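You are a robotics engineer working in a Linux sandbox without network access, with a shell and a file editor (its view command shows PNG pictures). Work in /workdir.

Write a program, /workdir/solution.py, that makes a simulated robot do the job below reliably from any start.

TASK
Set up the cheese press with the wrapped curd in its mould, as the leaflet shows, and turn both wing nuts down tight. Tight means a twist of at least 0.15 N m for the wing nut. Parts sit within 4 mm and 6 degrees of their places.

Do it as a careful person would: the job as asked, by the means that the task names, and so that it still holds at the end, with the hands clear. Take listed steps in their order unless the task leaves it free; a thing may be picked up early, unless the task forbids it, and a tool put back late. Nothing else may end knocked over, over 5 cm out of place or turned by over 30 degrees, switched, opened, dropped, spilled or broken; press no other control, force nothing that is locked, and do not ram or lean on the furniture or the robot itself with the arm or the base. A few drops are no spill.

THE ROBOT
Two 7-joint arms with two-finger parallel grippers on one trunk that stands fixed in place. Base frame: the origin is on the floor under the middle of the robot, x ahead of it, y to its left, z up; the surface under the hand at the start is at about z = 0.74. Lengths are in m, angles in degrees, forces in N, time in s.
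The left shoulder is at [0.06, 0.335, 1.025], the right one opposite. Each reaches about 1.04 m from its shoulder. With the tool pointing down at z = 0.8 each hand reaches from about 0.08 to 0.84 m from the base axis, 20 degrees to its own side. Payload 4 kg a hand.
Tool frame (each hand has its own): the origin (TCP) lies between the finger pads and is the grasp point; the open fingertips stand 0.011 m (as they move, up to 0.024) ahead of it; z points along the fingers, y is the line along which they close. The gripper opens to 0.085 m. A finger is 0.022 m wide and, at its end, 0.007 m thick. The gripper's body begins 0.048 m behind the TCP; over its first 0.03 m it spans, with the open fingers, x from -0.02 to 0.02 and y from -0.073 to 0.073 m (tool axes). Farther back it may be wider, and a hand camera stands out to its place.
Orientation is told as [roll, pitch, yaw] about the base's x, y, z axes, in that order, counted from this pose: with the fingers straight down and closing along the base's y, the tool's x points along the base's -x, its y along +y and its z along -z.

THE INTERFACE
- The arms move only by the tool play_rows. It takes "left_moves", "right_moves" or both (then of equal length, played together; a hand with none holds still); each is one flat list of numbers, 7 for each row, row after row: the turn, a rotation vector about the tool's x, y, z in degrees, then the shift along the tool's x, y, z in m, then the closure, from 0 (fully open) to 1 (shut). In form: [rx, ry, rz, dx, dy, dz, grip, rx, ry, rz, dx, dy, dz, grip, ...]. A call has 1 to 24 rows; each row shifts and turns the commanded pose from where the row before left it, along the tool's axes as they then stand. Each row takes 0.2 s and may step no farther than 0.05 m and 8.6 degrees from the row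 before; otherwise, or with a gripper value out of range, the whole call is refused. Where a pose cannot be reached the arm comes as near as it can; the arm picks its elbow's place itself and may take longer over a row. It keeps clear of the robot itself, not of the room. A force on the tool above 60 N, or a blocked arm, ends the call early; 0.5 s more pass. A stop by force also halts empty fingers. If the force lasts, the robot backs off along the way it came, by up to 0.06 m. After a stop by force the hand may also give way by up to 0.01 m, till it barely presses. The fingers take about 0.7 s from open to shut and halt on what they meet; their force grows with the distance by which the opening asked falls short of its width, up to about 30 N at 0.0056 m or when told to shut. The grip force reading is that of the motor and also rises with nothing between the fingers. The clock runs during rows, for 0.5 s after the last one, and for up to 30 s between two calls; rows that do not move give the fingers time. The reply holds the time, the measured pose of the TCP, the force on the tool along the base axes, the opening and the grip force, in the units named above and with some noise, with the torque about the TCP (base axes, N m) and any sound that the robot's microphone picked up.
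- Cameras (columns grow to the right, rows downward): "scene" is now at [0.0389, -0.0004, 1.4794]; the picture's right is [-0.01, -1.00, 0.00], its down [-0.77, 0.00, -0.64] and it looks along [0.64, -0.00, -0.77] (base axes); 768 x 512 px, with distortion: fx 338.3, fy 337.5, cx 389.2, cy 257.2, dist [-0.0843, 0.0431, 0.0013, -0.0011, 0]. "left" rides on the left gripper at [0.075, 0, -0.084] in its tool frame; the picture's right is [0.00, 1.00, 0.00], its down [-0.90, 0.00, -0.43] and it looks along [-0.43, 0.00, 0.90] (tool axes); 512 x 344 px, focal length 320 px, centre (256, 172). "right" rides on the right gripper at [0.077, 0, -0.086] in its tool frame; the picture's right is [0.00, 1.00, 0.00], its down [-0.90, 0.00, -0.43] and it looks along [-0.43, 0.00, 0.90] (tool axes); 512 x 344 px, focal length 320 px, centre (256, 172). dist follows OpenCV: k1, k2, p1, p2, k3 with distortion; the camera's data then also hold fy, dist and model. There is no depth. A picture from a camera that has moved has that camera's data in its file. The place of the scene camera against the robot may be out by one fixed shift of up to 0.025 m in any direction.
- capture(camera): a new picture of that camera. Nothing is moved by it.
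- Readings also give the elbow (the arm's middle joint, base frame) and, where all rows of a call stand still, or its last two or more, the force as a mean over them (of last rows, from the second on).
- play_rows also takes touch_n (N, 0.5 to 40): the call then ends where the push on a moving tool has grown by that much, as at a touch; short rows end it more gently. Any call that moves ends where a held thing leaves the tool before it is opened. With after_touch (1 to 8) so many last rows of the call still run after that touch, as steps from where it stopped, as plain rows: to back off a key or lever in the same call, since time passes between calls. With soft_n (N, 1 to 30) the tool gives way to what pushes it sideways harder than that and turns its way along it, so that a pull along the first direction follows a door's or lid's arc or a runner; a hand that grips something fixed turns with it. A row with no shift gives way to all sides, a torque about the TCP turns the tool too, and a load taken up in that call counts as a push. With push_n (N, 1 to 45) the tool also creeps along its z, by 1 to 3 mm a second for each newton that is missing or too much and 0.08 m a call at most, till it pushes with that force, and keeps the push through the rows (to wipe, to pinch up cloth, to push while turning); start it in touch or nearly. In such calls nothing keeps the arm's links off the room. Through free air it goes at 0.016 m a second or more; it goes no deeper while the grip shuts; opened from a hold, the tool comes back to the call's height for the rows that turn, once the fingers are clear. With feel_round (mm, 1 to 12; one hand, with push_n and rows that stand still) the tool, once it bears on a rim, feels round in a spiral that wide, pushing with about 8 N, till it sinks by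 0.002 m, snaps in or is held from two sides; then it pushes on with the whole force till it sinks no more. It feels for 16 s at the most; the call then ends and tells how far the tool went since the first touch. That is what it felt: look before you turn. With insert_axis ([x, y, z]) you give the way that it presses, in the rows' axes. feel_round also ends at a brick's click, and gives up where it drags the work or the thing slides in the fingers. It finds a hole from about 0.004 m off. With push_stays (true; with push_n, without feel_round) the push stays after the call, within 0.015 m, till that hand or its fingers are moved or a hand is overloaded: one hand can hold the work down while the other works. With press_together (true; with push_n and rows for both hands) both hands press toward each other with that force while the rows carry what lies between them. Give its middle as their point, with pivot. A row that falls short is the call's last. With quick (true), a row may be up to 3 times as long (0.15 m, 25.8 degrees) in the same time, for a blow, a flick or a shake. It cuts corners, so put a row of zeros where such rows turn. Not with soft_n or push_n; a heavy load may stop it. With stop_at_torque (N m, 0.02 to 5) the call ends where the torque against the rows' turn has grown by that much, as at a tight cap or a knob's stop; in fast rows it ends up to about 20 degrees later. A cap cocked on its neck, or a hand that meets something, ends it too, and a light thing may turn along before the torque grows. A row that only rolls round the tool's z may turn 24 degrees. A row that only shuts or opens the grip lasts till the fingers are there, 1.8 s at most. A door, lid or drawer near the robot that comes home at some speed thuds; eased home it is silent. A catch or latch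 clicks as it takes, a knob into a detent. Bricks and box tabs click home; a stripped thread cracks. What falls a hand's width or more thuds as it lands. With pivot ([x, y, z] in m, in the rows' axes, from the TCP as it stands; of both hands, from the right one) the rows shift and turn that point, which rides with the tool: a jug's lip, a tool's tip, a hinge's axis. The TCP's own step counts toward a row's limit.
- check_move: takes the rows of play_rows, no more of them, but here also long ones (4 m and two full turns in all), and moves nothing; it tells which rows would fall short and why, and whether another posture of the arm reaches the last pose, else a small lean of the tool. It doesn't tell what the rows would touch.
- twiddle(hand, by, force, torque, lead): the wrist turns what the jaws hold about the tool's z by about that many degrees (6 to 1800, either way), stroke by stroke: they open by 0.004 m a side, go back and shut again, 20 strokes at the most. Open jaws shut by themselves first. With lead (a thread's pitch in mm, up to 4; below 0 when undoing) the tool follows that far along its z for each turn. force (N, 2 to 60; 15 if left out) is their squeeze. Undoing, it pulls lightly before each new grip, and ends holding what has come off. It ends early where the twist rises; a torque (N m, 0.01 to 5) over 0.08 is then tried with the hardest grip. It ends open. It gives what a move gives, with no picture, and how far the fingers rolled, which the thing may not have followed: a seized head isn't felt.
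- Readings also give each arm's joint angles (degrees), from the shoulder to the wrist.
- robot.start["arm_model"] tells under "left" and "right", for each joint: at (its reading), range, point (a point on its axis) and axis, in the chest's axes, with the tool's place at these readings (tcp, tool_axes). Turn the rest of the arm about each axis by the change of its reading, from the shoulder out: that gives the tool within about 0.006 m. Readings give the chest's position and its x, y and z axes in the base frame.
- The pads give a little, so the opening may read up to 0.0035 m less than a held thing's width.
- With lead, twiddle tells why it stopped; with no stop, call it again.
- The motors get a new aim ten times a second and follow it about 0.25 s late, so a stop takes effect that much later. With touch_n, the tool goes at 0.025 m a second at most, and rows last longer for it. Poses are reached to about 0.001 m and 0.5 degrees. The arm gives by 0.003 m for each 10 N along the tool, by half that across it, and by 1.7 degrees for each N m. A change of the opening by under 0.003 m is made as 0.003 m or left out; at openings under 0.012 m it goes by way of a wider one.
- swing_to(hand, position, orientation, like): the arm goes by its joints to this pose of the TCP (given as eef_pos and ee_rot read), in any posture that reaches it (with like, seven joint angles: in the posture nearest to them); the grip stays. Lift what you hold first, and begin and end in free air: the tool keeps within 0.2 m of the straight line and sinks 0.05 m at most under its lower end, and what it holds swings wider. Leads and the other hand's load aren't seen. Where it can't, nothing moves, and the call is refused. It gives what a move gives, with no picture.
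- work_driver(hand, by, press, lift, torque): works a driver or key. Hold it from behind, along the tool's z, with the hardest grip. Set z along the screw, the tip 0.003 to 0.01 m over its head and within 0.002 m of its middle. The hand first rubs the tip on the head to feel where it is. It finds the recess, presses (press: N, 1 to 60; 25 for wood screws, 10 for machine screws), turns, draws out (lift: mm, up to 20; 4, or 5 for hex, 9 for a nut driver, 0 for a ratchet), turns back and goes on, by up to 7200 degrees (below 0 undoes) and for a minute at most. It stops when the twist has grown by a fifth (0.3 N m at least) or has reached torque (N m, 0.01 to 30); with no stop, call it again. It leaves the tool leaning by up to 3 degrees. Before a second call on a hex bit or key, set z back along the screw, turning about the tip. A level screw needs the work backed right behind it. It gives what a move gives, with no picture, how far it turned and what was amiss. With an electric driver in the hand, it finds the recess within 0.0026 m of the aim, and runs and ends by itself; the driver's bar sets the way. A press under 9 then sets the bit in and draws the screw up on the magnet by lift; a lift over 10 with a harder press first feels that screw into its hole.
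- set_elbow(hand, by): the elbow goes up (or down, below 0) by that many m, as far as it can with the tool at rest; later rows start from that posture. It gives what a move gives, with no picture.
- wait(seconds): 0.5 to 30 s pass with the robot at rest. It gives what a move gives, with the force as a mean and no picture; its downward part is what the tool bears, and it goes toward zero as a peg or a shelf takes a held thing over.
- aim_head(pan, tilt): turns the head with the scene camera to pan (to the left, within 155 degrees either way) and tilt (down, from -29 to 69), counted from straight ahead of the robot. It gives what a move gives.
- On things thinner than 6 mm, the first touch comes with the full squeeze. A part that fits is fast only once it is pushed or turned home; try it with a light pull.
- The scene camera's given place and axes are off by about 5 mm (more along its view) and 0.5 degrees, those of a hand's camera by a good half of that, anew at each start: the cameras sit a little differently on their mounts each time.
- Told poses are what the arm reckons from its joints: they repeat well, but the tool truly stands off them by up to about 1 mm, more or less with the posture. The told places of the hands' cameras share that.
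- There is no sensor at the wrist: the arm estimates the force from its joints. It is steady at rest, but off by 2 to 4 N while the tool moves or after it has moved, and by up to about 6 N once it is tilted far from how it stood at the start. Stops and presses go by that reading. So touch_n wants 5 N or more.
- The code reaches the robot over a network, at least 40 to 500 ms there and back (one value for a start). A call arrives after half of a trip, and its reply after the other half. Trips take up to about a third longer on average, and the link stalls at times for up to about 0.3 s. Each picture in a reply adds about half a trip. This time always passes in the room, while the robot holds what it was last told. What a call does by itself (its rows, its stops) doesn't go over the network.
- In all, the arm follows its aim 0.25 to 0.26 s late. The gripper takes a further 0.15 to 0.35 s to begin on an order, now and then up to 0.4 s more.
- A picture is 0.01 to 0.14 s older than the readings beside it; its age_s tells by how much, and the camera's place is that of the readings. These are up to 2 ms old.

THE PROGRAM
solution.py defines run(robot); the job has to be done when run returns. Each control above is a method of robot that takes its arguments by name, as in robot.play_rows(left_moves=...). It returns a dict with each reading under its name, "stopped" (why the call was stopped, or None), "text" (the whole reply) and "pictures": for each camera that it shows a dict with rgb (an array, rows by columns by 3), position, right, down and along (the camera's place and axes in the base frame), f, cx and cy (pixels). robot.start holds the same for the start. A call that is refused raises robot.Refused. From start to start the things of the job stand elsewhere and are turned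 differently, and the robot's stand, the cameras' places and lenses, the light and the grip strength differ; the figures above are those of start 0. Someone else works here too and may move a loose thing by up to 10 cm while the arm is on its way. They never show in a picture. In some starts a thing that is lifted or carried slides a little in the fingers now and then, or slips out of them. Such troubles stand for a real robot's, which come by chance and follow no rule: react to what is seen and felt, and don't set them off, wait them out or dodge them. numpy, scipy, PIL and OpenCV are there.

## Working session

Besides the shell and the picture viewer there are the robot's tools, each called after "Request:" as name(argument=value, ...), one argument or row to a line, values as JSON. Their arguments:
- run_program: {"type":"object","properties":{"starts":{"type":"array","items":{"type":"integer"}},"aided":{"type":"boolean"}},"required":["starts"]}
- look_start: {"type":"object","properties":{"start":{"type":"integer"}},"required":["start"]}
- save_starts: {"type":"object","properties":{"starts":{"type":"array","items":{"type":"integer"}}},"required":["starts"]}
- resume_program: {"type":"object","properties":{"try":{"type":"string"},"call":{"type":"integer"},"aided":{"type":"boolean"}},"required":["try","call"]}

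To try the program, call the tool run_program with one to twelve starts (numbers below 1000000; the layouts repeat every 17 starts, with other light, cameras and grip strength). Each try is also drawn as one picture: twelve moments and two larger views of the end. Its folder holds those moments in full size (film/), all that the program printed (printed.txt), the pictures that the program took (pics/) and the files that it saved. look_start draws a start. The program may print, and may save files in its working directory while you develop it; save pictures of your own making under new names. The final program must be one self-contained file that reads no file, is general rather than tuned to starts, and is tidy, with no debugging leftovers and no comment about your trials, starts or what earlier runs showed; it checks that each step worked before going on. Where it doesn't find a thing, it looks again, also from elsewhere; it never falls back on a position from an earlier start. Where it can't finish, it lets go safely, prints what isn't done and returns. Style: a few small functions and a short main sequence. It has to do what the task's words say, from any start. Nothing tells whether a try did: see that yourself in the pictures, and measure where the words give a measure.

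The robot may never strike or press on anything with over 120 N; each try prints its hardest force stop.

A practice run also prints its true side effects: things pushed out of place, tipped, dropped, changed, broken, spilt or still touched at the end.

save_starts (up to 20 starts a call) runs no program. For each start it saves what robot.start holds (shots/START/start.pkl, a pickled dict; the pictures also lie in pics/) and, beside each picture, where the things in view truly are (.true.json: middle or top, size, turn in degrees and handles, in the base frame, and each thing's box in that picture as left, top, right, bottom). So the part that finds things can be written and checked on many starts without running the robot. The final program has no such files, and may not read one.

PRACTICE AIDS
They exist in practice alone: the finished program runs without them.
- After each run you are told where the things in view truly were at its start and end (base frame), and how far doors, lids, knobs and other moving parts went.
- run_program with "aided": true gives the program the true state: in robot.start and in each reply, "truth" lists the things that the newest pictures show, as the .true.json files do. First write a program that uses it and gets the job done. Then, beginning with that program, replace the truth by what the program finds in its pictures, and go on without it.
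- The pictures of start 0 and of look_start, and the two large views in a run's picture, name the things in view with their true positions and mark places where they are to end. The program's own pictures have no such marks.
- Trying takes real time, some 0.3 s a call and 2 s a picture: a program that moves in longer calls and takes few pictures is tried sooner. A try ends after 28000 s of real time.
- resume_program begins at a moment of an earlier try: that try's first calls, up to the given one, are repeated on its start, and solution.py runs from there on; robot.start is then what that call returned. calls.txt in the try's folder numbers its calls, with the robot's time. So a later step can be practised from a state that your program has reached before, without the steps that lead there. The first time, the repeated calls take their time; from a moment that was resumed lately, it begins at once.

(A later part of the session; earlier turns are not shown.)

View /workdir/start0/pics/000_scene.png

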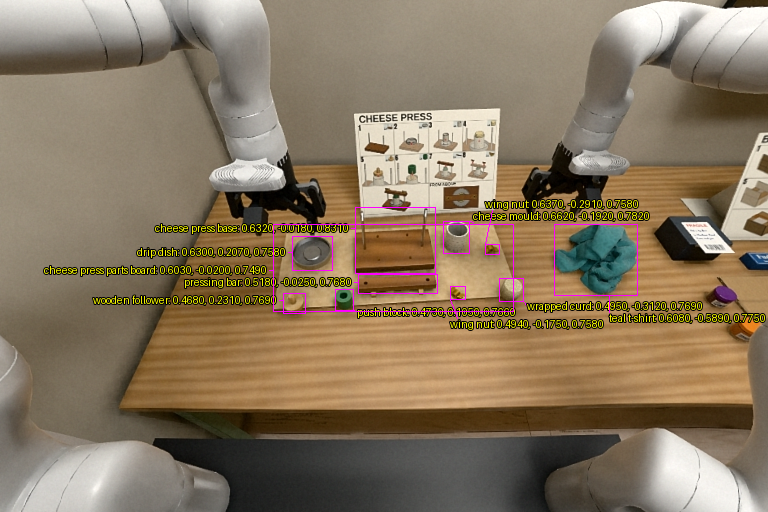

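```bash
cd /workdir && cat dev/tight.py; for r in 18 19 20 24; do echo == $r; grep -E "TIGHT|straddle gap" runs/023_start$r/log.txt | tail -32 | sed -E 's/^\[[0-9]+ [0-9]+s p[0-9]+\] //; s/nut yaw [-0-9.]+ //; s/base \[.*\] ([-0-9.]+) seen/byaw \1 seen/' | cut -c1-130; done
```

```text
import re,sys,glob
for d in sys.argv[1:]:
    print('==',d)
    out=''
    for l in open(d+'/log.txt'):
        if 'straddle gap' in l:
            m=re.search(r'gap (\S+) wound (\S+).*base (\[.*?\]) (\S+) bar tilt (\S+)',l); 
            if out: print(out)
            out=f'gap {m[1]} b{m[4]} t{m[5]}:'
        elif 'TIGHT' in l:
            m=re.search(r'TIGHT r\d (\w+) (RESISTED)? ?roll (\S+) wound (\S+) lag (\S+) nut yaw (\S+) z (\S+) w (\S+) Tz (\S+).*\] (\S+) seen (\S+) (\S+)',l)
            out+=f' {m[1][0]}{"R" if m[2] else ""}[L{m[5]} n{float(m[6]):.0f} b{float(m[10]):.0f}]'
        elif 'PRINT' in l: out+=' !'+l.split('PRINT')[1].strip()[14:50] if out else ''
    print(out)
== 18
straddle gap 7.98 wound 76 nut [0.3355 0.1132 0.8911] tilt 0.0 yaw -9.2 ERR [-0.5 -0.8  1.3] foot 2.1 true tilt 0 yaw -8.0 base [0
straddle gap 0.81 wound -2 nut [0.3347 0.1131 0.8839] tilt 0.0 yaw -97.0 ERR [-0.3 -0.9  1.1] foot 1.9 true tilt 0 yaw 83.0 base [
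straddle gap 7.71 wound -60 nut [ 0.3578 -0.041   0.8908] tilt 0.0 yaw -43.1 ERR [-0.2 -1.   1. ] foot 1.8 true tilt 0 yaw 138.0 b
straddle gap 0.94 wound -60 nut [ 0.3579 -0.0418  0.8841] tilt 0.0 yaw -47.5 ERR [-0.1 -0.8  1.3] foot 2.1 true tilt 0 yaw -47.0 b
straddle gap 0.84 wound -5 nut [0.3352 0.1123 0.884 ] tilt 0.0 yaw -97.3 ERR [-0.8 -0.7  1.2] foot 2.0 true tilt 0 yaw 83.0 base [
TIGHT r0 own  roll -0 wound 33 lag 0 z 0.893 w 0.0181 Tz -0.05 z 0.9110 byaw 98.0 seen 0.76 -0.3
TIGHT r0 own  roll 0 wound 72 lag 0 z 0.894 w 0.0181 Tz -0.1 z 0.9113 byaw 98.0 seen 0.68 -0.7
TIGHT r0 own  roll -0 wound 96 lag 1 z 0.893 w 0.0181 Tz -0.07 z 0.9109 byaw 98.0 seen 0.62 -0.4
TIGHT r0 own  roll 0 wound -21 lag 1 z 0.893 w 0.0181 Tz -0.13 z 0.9115 byaw 98.0 seen 0.74 -0.4
TIGHT r0 own  roll -0 wound 18 lag 6 z 0.893 w 0.0181 Tz -0.07 z 0.9114 byaw 98.0 seen 0.67 -0.5
straddle gap 1.30 wound -62 nut [ 0.3585 -0.0417  0.8844] tilt 0.0 yaw -48.8 ERR [ 0.5 -0.7  1.6] foot 2.4 true tilt 0 yaw -47.0 b
TIGHT r1 own  roll -0 wound -25 lag 19 z 0.894 w 0.0167 Tz -0.05 z 0.9117 byaw 98.0 seen 0.72 -0.2
TIGHT r1 own  roll 0 wound 14 lag 24 z 0.894 w 0.0167 Tz -0.01 z 0.9117 byaw 98.0 seen 0.71 0.0
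TIGHT r1 own RESISTED roll -0 wound 27 lag 23 z 0.894 w 0.0167 Tz -0.1 z 0.9117 byaw 98.0 seen 0.68 0.0
TIGHT r1 own RESISTED roll -0 wound 30 lag 22 z 0.894 w 0.0167 Tz -0.06 z 0.9117 byaw 98.0 seen 0.69 -0.0
straddle gap 0.24 wound 10 nut [0.3356 0.1128 0.8834] tilt 0.0 yaw 61.2 ERR [-0.4 -0.2  1.6] foot 2.4 true tilt 0 yaw -118.0 base 
TIGHT r2 own RESISTED roll -0 wound 31 lag 23 z 0.893 w 0.0165 Tz -0.07 z 0.9121 byaw 98.0 seen 0.75 -0.2
TIGHT r2 own RESISTED roll -0 wound 32 lag 21 z 0.893 w 0.0167 Tz -0.05 z 0.9121 byaw 98.0 seen 0.77 -0.2
straddle gap 0.63 wound 9 nut [ 0.3579 -0.0417  0.8838] tilt 0.0 yaw 44.7 ERR [-0.1 -0.7  1. ] foot 1.8 true tilt 0 yaw -135.0 bas
TIGHT r3 twiddle RESISTED roll 27 wound 34 lag 24 z 0.894 w 0.0275 Tz -0.06 z 0.9115 byaw 98.0 seen 0.65 0.3
TIGHT r3 twiddle RESISTED roll 5 wound 38 lag 24 z 0.894 w 0.0257 Tz -0.06 z 0.9115 byaw 98.0 seen 0.65 0.3
straddle gap 0.18 wound 13 nut [0.3357 0.1128 0.8833] tilt 0.0 yaw 56.6 ERR [-0.3 -0.2  1.5] foot 2.3 true tilt 0 yaw -123.0 base 
TIGHT r4 twiddle RESISTED roll 27 wound 36 lag 25 z 0.893 w 0.0281 Tz -0.07 z 0.9116 byaw 98.0 seen 0.78 -0.3
TIGHT r4 twiddle RESISTED roll 3 wound 38 lag 25 z 0.893 w 0.0259 Tz -0.07 z 0.9116 byaw 97.0 seen 0.77 -1.2
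== 19
straddle gap 8.10 wound 48 nut [0.3558 0.0702 0.8907] tilt 0.0 yaw -165.8 ERR [-0.2 -0.8  0.9] foot 1.7 true tilt 0 yaw 15.0 base 
straddle gap 1.31 wound 0 nut [0.3556 0.0699 0.8839] tilt 0.0 yaw -108.9 ERR [ 0.6 -1.1  1.1] foot 1.9 true tilt 0 yaw 72.0 base [
straddle gap 8.06 wound 55 nut [0.3593 0.2259 0.8907] tilt 0.0 yaw -165.9 ERR [ 0.3 -1.1  0.9] foot 1.7 true tilt 0 yaw -165.0 bas
straddle gap 5.37 wound -55 nut [0.3593 0.2254 0.888 ] tilt 0.0 yaw 133.1 ERR [ 0.3 -1.6  1.2] foot 1.0 true tilt 0 yaw 134.0 base
straddle gap 0.96 wound -3 nut [0.3589 0.2253 0.8836] tilt 0.0 yaw -102.6 ERR [-0.1 -0.7  0.8] foot 1.6 true tilt 0 yaw -102.0 bas
straddle gap 1.52 wound 0 nut [0.3554 0.0698 0.8841] tilt 0.0 yaw -108.8 ERR [ 0.4 -0.2  1.3] foot 2.1 true tilt 0 yaw 72.0 base [
TIGHT r0 own  roll 0 wound 39 lag 0 z 0.893 w 0.0181 Tz -0.12 z 0.9106 byaw 89.0 seen 0.65 0.4
TIGHT r0 own  roll -0 wound 78 lag 0 z 0.893 w 0.0181 Tz -0.26 z 0.9104 byaw 89.0 seen 0.62 0.2
TIGHT r0 own  roll -0 wound -38 lag 20 z 0.893 w 0.0166 Tz -0.3 z 0.9109 byaw 89.0 seen 0.63 -0.0
TIGHT r0 own RESISTED roll -0 wound -29 lag 23 z 0.893 w 0.0163 Tz -0.14 z 0.9110 byaw 89.0 seen 0.60 0.2
TIGHT r0 own RESISTED roll -0 wound -19 lag 23 z 0.893 w 0.0166 Tz -0.16 z 0.9110 byaw 89.0 seen 0.64 0.2
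straddle gap 0.94 wound -4 nut [0.3591 0.2254 0.8836] tilt 0.0 yaw -102.1 ERR [ 0.1 -0.6  0.8] foot 1.6 true tilt 0 yaw -101.0 bas
TIGHT r1 own RESISTED roll -0 wound 26 lag 23 z 0.894 w 0.0166 Tz -0.1 z 0.9104 byaw 88.0 seen 0.62 -0.3
TIGHT r1 own RESISTED roll -0 wound 47 lag 24 z 0.893 w 0.0166 Tz -0.15 z 0.9105 byaw 88.0 seen 0.74 -0.6
straddle gap 1.43 wound -38 nut [0.3557 0.0697 0.884 ] tilt 0.0 yaw 115.7 ERR [ 0.7 -0.3  2.2] foot 2.0 true tilt 0 yaw -63.0 base
TIGHT r2 own RESISTED roll -0 wound -17 lag 24 z 0.893 w 0.0166 Tz -0.12 z 0.9104 byaw 88.0 seen 0.60 0.2
TIGHT r2 own RESISTED roll -0 wound -14 lag 22 z 0.893 w 0.0166 Tz -0.17 z 0.9103 byaw 88.0 seen 0.65 0.2
straddle gap 0.77 wound 25 nut [0.3598 0.2255 0.8834] tilt 0.0 yaw -133.2 ERR [-0.2 -0.5  1.6] foot 1.4 true tilt 0 yaw -133.0 bas
TIGHT r3 twiddle RESISTED roll 29 wound 51 lag 22 z 0.893 w 0.0278 Tz -0.05 z 0.9111 byaw 88.0 seen 0.73 -0.3
TIGHT r3 twiddle RESISTED roll 6 wound 57 lag 23 z 0.893 w 0.0255 Tz -0.31 z 0.9110 byaw 88.0 seen 0.71 -0.3
straddle gap 1.29 wound -33 nut [0.3558 0.0696 0.8839] tilt 0.0 yaw 108.3 ERR [ 0.8 -0.4  2.1] foot 1.9 true tilt 0 yaw -71.0 base
TIGHT r4 twiddle RESISTED roll 25 wound -11 lag 24 z 0.893 w 0.0281 Tz -0.09 z 0.9117 byaw 87.0 seen 0.67 -0.9
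TIGHT r4 twiddle RESISTED roll 2 wound -10 lag 26 z 0.893 w 0.0259 Tz -0.15 z 0.9117 byaw 87.0 seen 0.66 -1.2
== 20
straddle gap 7.45 wound -38 nut [0.3148 0.1    0.8895] tilt 0.0 yaw -43.1 ERR [ 0.8  1.  -0.3] foot 0.5 true tilt 0 yaw 138.0 base
straddle gap 0.41 wound 63 nut [0.315  0.1004 0.8824] tilt 0.0 yaw 21.9 ERR [ 1.   1.4 -0.4] foot -0.6 true tilt 0 yaw 22.0 base [
straddle gap 7.73 wound 80 nut [ 0.3246 -0.0554  0.8898] tilt 0.0 yaw -11.3 ERR [ 0.6  0.6 -0. ] foot 0.8 true tilt 0 yaw 169.0 ba
straddle gap 0.92 wound 72 nut [ 0.3248 -0.0549  0.8829] tilt 0.0 yaw -2.3 ERR [0.8 1.1 0.1] foot 0.9 true tilt 0 yaw -3.0 base [0
straddle gap 0.42 wound 64 nut [0.3149 0.1004 0.8824] tilt 0.0 yaw 21.4 ERR [ 0.9  0.4 -0.4] foot -0.6 true tilt 0 yaw 22.0 base [
TIGHT r0 own  roll -0 wound 94 lag 0 z 0.894 w 0.018 Tz -0.02 z 0.9107 byaw 94.0 seen 0.57 -0.2
TIGHT r0 own  roll -0 wound -22 lag 0 z 0.894 w 0.018 Tz 0.0 z 0.9106 byaw 94.0 seen 0.56 -0.3
straddle gap 0.93 wound 74 nut [ 0.325 -0.055  0.883] tilt 0.0 yaw -2.6 ERR [1.  1.  0.2] foot 1.0 true tilt 0 yaw -3.0 base [0.31
TIGHT r1 own  roll -0 wound 95 lag 1 z 0.894 w 0.018 Tz 0.12 z 0.9108 byaw 94.0 seen 0.64 0.3
TIGHT r1 own  roll -0 wound -14 lag -0 z 0.894 w 0.018 Tz -0.01 z 0.9108 byaw 94.0 seen 0.60 0.0
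TIGHT r1 own  roll 0 wound 22 lag 0 z 0.894 w 0.018 Tz 0.09 z 0.9107 byaw 94.0 seen 0.56 0.2
TIGHT r1 own  roll 0 wound 58 lag 0 z 0.893 w 0.018 Tz 0.04 z 0.9106 byaw 94.0 seen 0.56 0.1
TIGHT r1 own  roll 0 wound 92 lag 1 z 0.893 w 0.018 Tz 0.07 z 0.9104 byaw 94.0 seen 0.66 0.2
TIGHT r1 own  roll 0 wound -17 lag 0 z 0.893 w 0.018 Tz 0.15 z 0.9110 byaw 94.0 seen 0.62 -0.0
TIGHT r1 own  roll -0 wound 19 lag 7 z 0.893 w 0.0175 Tz -0.05 z 0.9108 byaw 94.0 seen 0.53 0.2
TIGHT r1 own RESISTED roll -0 wound 40 lag 23 z 0.893 w 0.0168 Tz 0.06 z 0.9107 byaw 94.0 seen 0.62 0.3
TIGHT r1 own RESISTED roll -0 wound 53 lag 24 z 0.893 w 0.0168 Tz 0.01 z 0.9107 byaw 94.0 seen 0.56 0.0
straddle gap 0.27 wound -22 nut [0.3146 0.1002 0.8823] tilt 0.0 yaw -59.2 ERR [ 0.6  1.2 -0.5] foot 0.3 true tilt 0 yaw -59.0 base
TIGHT r2 own RESISTED roll -0 wound 10 lag 23 z 0.894 w 0.0168 Tz 0.06 z 0.9108 byaw 94.0 seen 0.61 -0.2
TIGHT r2 own RESISTED roll -0 wound 30 lag 25 z 0.894 w 0.0168 Tz 0.03 z 0.9108 byaw 94.0 seen 0.52 -0.5
straddle gap 1.08 wound 36 nut [ 0.3256 -0.0546  0.8831] tilt 0.0 yaw 43.4 ERR [1.6 1.4 1.3] foot 2.1 true tilt 0 yaw 45.0 base [0
TIGHT r3 twiddle RESISTED roll 25 wound 54 lag 24 z 0.893 w 0.0281 Tz 0.13 z 0.9103 byaw 94.0 seen 0.56 -0.1
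TIGHT r3 twiddle RESISTED roll 4 wound 56 lag 25 z 0.893 w 0.026 Tz -0.01 z 0.9103 byaw 94.0 seen 0.55 -0.1
straddle gap 0.39 wound 8 nut [0.3145 0.1005 0.8824] tilt 0.0 yaw -94.3 ERR [ 0.5  1.5 -0.4] foot 0.4 true tilt 0 yaw -94.0 base [
TIGHT r4 twiddle  roll 22 wound 21 lag 14 z 0.894 w 0.0276 Tz -0.04 z 0.9106 byaw 94.0 seen 0.52 -0.4
TIGHT r4 twiddle RESISTED roll 22 wound 40 lag 25 z 0.894 w 0.0268 Tz -0.03 z 0.9107 byaw 94.0 seen 0.56 -0.4
TIGHT r4 twiddle RESISTED roll 9 wound 48 lag 25 z 0.894 w 0.026 Tz 0.01 z 0.9108 byaw 94.0 seen 0.65 -0.5
== 24
straddle gap 8.76 wound 29 nut [ 0.2757 -0.0411  0.8898] tilt 0.0 yaw -152.9 ERR [-1.3 -0.1 -0. ] foot 0.8 true tilt 0 yaw -153.0 
straddle gap 6.97 wound -55 nut [ 0.2739 -0.042   0.888 ] tilt 0.0 yaw 121.1 ERR [-1.1 -0.   0.2] foot -0.0 true tilt 0 yaw 122.0 
straddle gap 5.44 wound 59 nut [ 0.2722 -0.0422  0.8865] tilt 0.0 yaw 176.0 ERR [-0.8 -0.2 -0.3] foot 0.5 true tilt 0 yaw -4.0 bas
straddle gap 5.12 wound 15 nut [ 0.2718 -0.0422  0.8861] tilt 0.0 yaw -135.6 ERR [-0.2 -0.2  0.3] foot 0.1 true tilt 0 yaw -135.0 
straddle gap 0.11 wound 5 nut [ 0.2705 -0.0423  0.8821] tilt 0.0 yaw -121.6 ERR [-1.5 -0.3  0.3] foot 1.1 true tilt 0 yaw 59.0 bas
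straddle gap 7.75 wound 66 nut [0.3242 0.1041 0.8898] tilt 0.0 yaw 175.3 ERR [-0.8  0.1 -0. ] foot 0.8 true tilt 0 yaw -5.0 base [
straddle gap 7.65 wound -70 nut [0.3241 0.1041 0.8897] tilt 0.0 yaw 151.8 ERR [-0.9  0.1 -0.1] foot 0.7 true tilt 0 yaw -28.0 base
straddle gap 7.12 wound 14 nut [0.3241 0.1041 0.8892] tilt 0.0 yaw -127.6 ERR [-0.9  0.1  0.4] foot 0.2 true tilt 0 yaw -128.0 bas
straddle gap 7.15 wound 28 nut [0.3241 0.1041 0.8892] tilt 0.0 yaw -143.0 ERR [-0.9  0.1  0.4] foot 0.2 true tilt 0 yaw -143.0 bas
straddle gap 4.63 wound -43 nut [0.3229 0.1047 0.8869] tilt 0.0 yaw 125.1 ERR [-1.1 -0.3  0.1] foot -0.1 true tilt 0 yaw -55.0 bas
straddle gap 2.24 wound 46 nut [0.3219 0.1048 0.8845] tilt 0.0 yaw -161.1 ERR [-1.1 -0.2 -0.3] foot 0.5 true tilt 0 yaw 19.0 base 
straddle gap 0.98 wound -82 nut [0.3222 0.105  0.8832] tilt 0.0 yaw 165.1 ERR [-0.8 -0.  -0.6] foot 0.2 true tilt 0 yaw -15.0 base
straddle gap -0.16 wound 5 nut [ 0.2698 -0.0417  0.8821] tilt 0.0 yaw 59.1 ERR [-1.2  0.3  0.3] foot 1.1 true tilt 0 yaw 59.0 base
TIGHT r0 twiddle  roll 45 wound 46 lag 6 z 0.893 w 0.0281 Tz 0.4 z 0.9106 byaw 70.0 seen 0.70 0.3
straddle gap 1.00 wound -81 nut [0.3218 0.1047 0.8833] tilt 0.0 yaw 166.0 ERR [-1.2 -0.3 -0.5] foot 0.3 true tilt 0 yaw -14.0 base
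TIGHT r1 twiddle  roll 45 wound -44 lag 1 z 0.894 w 0.0281 Tz 0.16 z 0.9105 byaw 70.0 seen 0.71 -0.2
TIGHT r1 twiddle  roll 45 wound -5 lag 22 z 0.894 w 0.0281 Tz 0.17 z 0.9104 byaw 70.0 seen 0.77 -0.1
TIGHT r1 twiddle  roll 45 wound 34 lag 24 z 0.894 w 0.0261 Tz 0.2 z 0.9102 byaw 70.0 seen 0.73 0.0
TIGHT r1 twiddle RESISTED roll 34 wound 63 lag 25 z 0.894 w 0.0261 Tz 0.2 z 0.9101 byaw 70.0 seen 0.73 -0.2
TIGHT r1 twiddle RESISTED roll 11 wound 73 lag 24 z 0.894 w 0.0261 Tz -0.06 z 0.9100 byaw 70.0 seen 0.66 -0.3
straddle gap -0.14 wound 31 nut [ 0.2694 -0.0418  0.8821] tilt 0.0 yaw -152.7 ERR [-0.6  0.2  0.3] foot 1.1 true tilt 0 yaw 27.0 b
TIGHT r2 twiddle RESISTED roll 27 wound 56 lag 25 z 0.893 w 0.0281 Tz 0.04 z 0.9108 byaw 70.0 seen 0.65 0.3
TIGHT r2 twiddle RESISTED roll 4 wound 59 lag 26 z 0.893 w 0.0261 Tz 0.15 z 0.9109 byaw 70.0 seen 0.61 -0.4
straddle gap 0.71 wound 51 nut [0.3227 0.1048 0.883 ] tilt 0.0 yaw -169.6 ERR [-1.3 -0.2  0.2] foot 1.0 true tilt 0 yaw -170.0 bas
TIGHT r3 own RESISTED roll -0 wound 82 lag 23 z 0.894 w 0.0168 Tz 0.12 z 0.9106 byaw 70.0 seen 0.66 -0.4
TIGHT r3 own RESISTED roll -0 wound -58 lag 24 z 0.894 w 0.0168 Tz 0.27 z 0.9102 byaw 70.0 seen 0.74 -0.3
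straddle gap 0.01 wound 39 nut [ 0.2682 -0.0413  0.8823] tilt 0.0 yaw -158.1 ERR [-0.8  0.7  0.5] foot 1.3 true tilt 0 yaw 22.0 ba
TIGHT r4 own RESISTED roll -0 wound 63 lag 26 z 0.893 w 0.0168 Tz 0.41 z 0.9097 byaw 69.0 seen 0.58 -0.4
TIGHT r4 own RESISTED roll -0 wound 65 lag 23 z 0.893 w 0.0165 Tz 0.07 z 0.9096 byaw 63.0 seen 0.46 -3.4
```

```bash
cd /workdir && grep -nE "PRINT|SHORT|stopped|=====|blocked|force" runs/023_start31/log.txt | cut -c1-260 | tail -32; cat dev/t17.py dev/t31.py
```

```text
23:[84 151s p17]     play_rows stopped in row 10 (right hand): touch
28:[107 185s p21] ===== put_on dish real 561 cpu 74
45:[173 286s p32]     play_rows stopped in row 6 (left hand): touch
51:[192 311s p36] ===== put_on mould real 717 cpu 81
69:[259 413s p47]     play_rows stopped in row 8 (right hand): touch
76:[279 442s p51] ===== put_on curd real 873 cpu 89
98:[340 534s p62] ===== put_on follower real 993 cpu 96
99:[340 534s p62] PRINT Trying again: the follower is out of sight
116:[442 688s p81] PRINT Trying again: the follower was not found
158:[611 957s p112] ===== put_on block real 1544 cpu 170
173:[649 1018s p119]     play_rows stopped in row 12 (left hand): touch
183:[668 1043s p123] ===== put_on bar real 1666 cpu 179
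205:[731 1143s p134]     play_rows stopped in row 16 (right hand): touch
216:[750 1170s p138] ===== put_on nut real 1825 cpu 189
226:[788 1246s p143]     play_rows stopped in row 9 (right hand): touch
227:[789 1247s p143]     play_rows stopped in row 3 (right hand): touch
238:[820 1299s p148]     play_rows stopped in row 4 (right hand): the held thing left the tool
239:[820 1299s p148] PRINT Trying again: stopped in row 4 (right hand): the held thing left the tool; the commanded pose is now the measured one
260:[929 1448s p168]     play_rows stopped in row 17 (left hand): touch
261:[930 1450s p168]     play_rows stopped in row 3 (left hand): touch
266:[937 1459s p169]     play_rows the left upper arm leant on something, up to 22 N | stops so far: 1 | stopped in row 6 (left hand): the arm was blocked (upper arm on something outside)
267:[937 1459s p169] PRINT Trying again: stopped in row 6 (left hand): the arm was blocked (upper arm on something outside); the commanded pose is now the measured one
270:[941 1468s p169]     play_rows stops so far: 1 | stopped in row 9 (left hand): touch
271:[942 1469s p169]     play_rows stops so far: 1 | stopped in row 3 (left hand): touch
275:[944 1470s p169] SHORT left hand would fall short: row 10, 11, 12, 13, 14 (row 10: joint 6 at its end (1 is at the shoulder); short by 0.009 m and 1.0 degrees; no clear posture reaches the last pose from here; it does with the tool turned by [-23.0, -13.0,
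276:[944 1470s p169] PRINT Trying again: a pose is out of reach
277:[945 1470s p169] SHORT left hand would fall short: row 10, 11, 12, 13, 14 (row 10: joint 6 at its end (1 is at the shoulder); short by 0.009 m and 1.0 degrees; no clear posture reaches the last pose from here; it does with the tool turned by [-23.0, -13.0,
278:[945 1470s p169] PRINT Trying again: a pose is out of reach
279:[946 1470s p169] SHORT left hand would fall short: row 10, 11, 12, 13, 14 (row 10: joint 6 at its end (1 is at the shoulder); short by 0.009 m and 1.0 degrees; no clear posture reaches the last pose from here; it does with the tool turned by [-23.0, -13.0,
280:[946 1470s p169] PRINT Trying again: a pose is out of reach
281:[947 1470s p169] SHORT left hand would fall short: row 10, 11, 12, 13, 14 (row 10: joint 6 at its end (1 is at the shoulder); short by 0.009 m and 1.0 degrees; no clear posture reaches the last pose from here; it does with the tool turned by [-23.0, -13.0,
282:[947 1470s p169] PRINT Trying again: a pose is out of reach
exec(open('/workdir/dev/lib.py').read())
def fakebench(i):
    arms, views, T, start = survey_cal(i,'pad')
    robot = types.SimpleNamespace(start=start, Refused=KeyError)
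    bench = Bench(robot); bench.overview = views
    for a in bench.arms.values(): a.lens=arms[a.name].lens
    for v in views: v.arm=bench.arms[1 if v.arm.name=='left' else -1]
    for a in bench.arms.values(): a.wood=np.median([v.wood for v in views if v.arm is a],0)
    f=f'/workdir/data/poses_{i}.pkl'
    if os.path.exists(f):
        for b,P in zip(bench.scene, pickle.load(open(f,'rb'))): b.T=P
    else:
        t0=time.time(); out=[]
        bench.find_all()
        for p in bench.parts:
            tt=min([t for t in T if t['kind']==p.kind], key=lambda t: length(p.centre-t['centre']))
            out.append(f"{p.kind[:3]} {match([(v,p) for v in views],bench.scene):.2f} {1000*length((p.centre-tt['centre'])[:2]):.0f}/{tilt(p.T)-tt['tilt']:.0f}")
        print(i,' | '.join(out), 'nuts apart %.3f'%length(bench.parts[-1].centre-bench.parts[-2].centre), round(time.time()-t0), flush=True)
        pickle.dump([b.T for b in bench.scene], open(f,'wb'))
    return bench, T
if __name__=='__main__':
  for i in map(int, sys.argv[1:]): fakebench(i)
import sys; sys.path.insert(0,'dev')
from lib import *
import collections
res=collections.defaultdict(list); ims=collections.defaultdict(list)
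runs=sys.argv[1:] or [f'023_start{s}' for s in (18,19,20,21,22,24,25,27,30,31,32,33)]
for name in runs:
    r=Run(name); hold=None
    for k,e in enumerate(r.P,1):
        if e['load'] is None: hold=None; continue
        b=r.bench(k); v=r.view(k,b); d=b.parts[e['load']]; arm=b.arm
        if hold is not None: d.T=arm.T@hold
        arm.load=d; arm.holds=lambda: True
        fq=[]; f0=globals()['fit']
        try: b.check_hold(v)
        except Trouble: print('trouble',name,k,d.kind)
        hold=inverse(arm.T)@d.T; q=match([(v,d)],b.scene)
        try: t=r.truth(k,d)
        except ValueError: continue
        err=1000*(d.centre-t['centre']); res[d.kind].append([*err,tilt(d.T)-t['tilt'],q])
        if length(err)>3 or abs(tilt(d.T)-t['tilt'])>3: print(name,k,d.kind,np.round(err,1),round(tilt(d.T),1),t['tilt'],round(q,2))
        if len(ims[d.kind])<2 and name[-2:] in ('20','27')[len(ims[d.kind])] : ims[d.kind].append(overlay(v,[d],b.scene,sc=2)[130:,230:800].copy())
for kind,a in res.items():
    a=np.array(a); print(kind,len(a),'med',np.round(np.median(a,0),2),'mad',np.round(1.48*np.median(abs(a-np.median(a,0)),0),2),'minq',np.sort(a[:,4])[:3])
sheet([i for k in ('dish','mould','curd','follower','block','bar') for i in ims[k]],4,450)
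```

```bash
cd /workdir && for d in runs/023_*; do echo -n "$d: "; awk '/===== tighten/{exit} /stroke/{for(i=1;i<=NF;i++) if($i=="w") printf "%s ", substr($(i+1),4)}' $d/log.txt; echo; done; grep -h " stroke" runs/023_*/log.txt | awk '{print $NF}' | sort -n | sed -n '1p;$p'
```

```text
runs/023_start18: 181 181 181 181 181 181 181 181 181 181 181 181 181 181 181 181 181 181 181 181 181 181 181 181 181 181 181 181 181 
runs/023_start19: 181 181 181 181 181 181 181 181 181 181 181 181 181 181 181 181 181 181 181 181 181 181 181 181 181 181 181 181 181 181 181 
runs/023_start20: 18 18 18 18 18 18 18 18 18 18 18 18 18 18 18 18 18 18 18 18 18 18 18 18 18 18 18 18 18 18 18 18 
runs/023_start21: 181 181 181 181 181 181 181 181 181 181 181 181 181 181 181 181 181 181 181 181 181 181 181 181 181 181 181 181 176 
runs/023_start22: 18 18 18 18 18 18 18 18 18 18 18 18 18 18 18 18 18 18 18 18 18 18 18 18 18 18 18 18 18 18 18 18 18 18 18 18 
runs/023_start24: 18 18 18 18 18 18 18 18 18 18 18 18 18 18 18 18 18 18 18 18 18 18 18 18 18 18 18 18 18 18 18 18 18 
runs/023_start25: 18 18 18 18 18 18 18 18 18 18 18 18 18 18 18 18 18 18 18 18 18 18 18 18 18 18 18 18 18 18 18 18 
runs/023_start27: 18 18 18 18 18 18 18 18 18 18 18 18 18 18 18 18 18 18 18 18 18 18 18 18 18 18 18 18 18 18 
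runs/023_start30: 18 18 18 18 18 18 18 18 18 18 18 18 18 18 18 18 18 18 18 18 18 18 18 18 
runs/023_start31: 
runs/023_start32: 18 18 18 18 18 18 18 18 18 18 176 168 168 168 18 18 18 18 18 168 168 164 164 168 168 
runs/023_start33: 
-77.2
33.8
```

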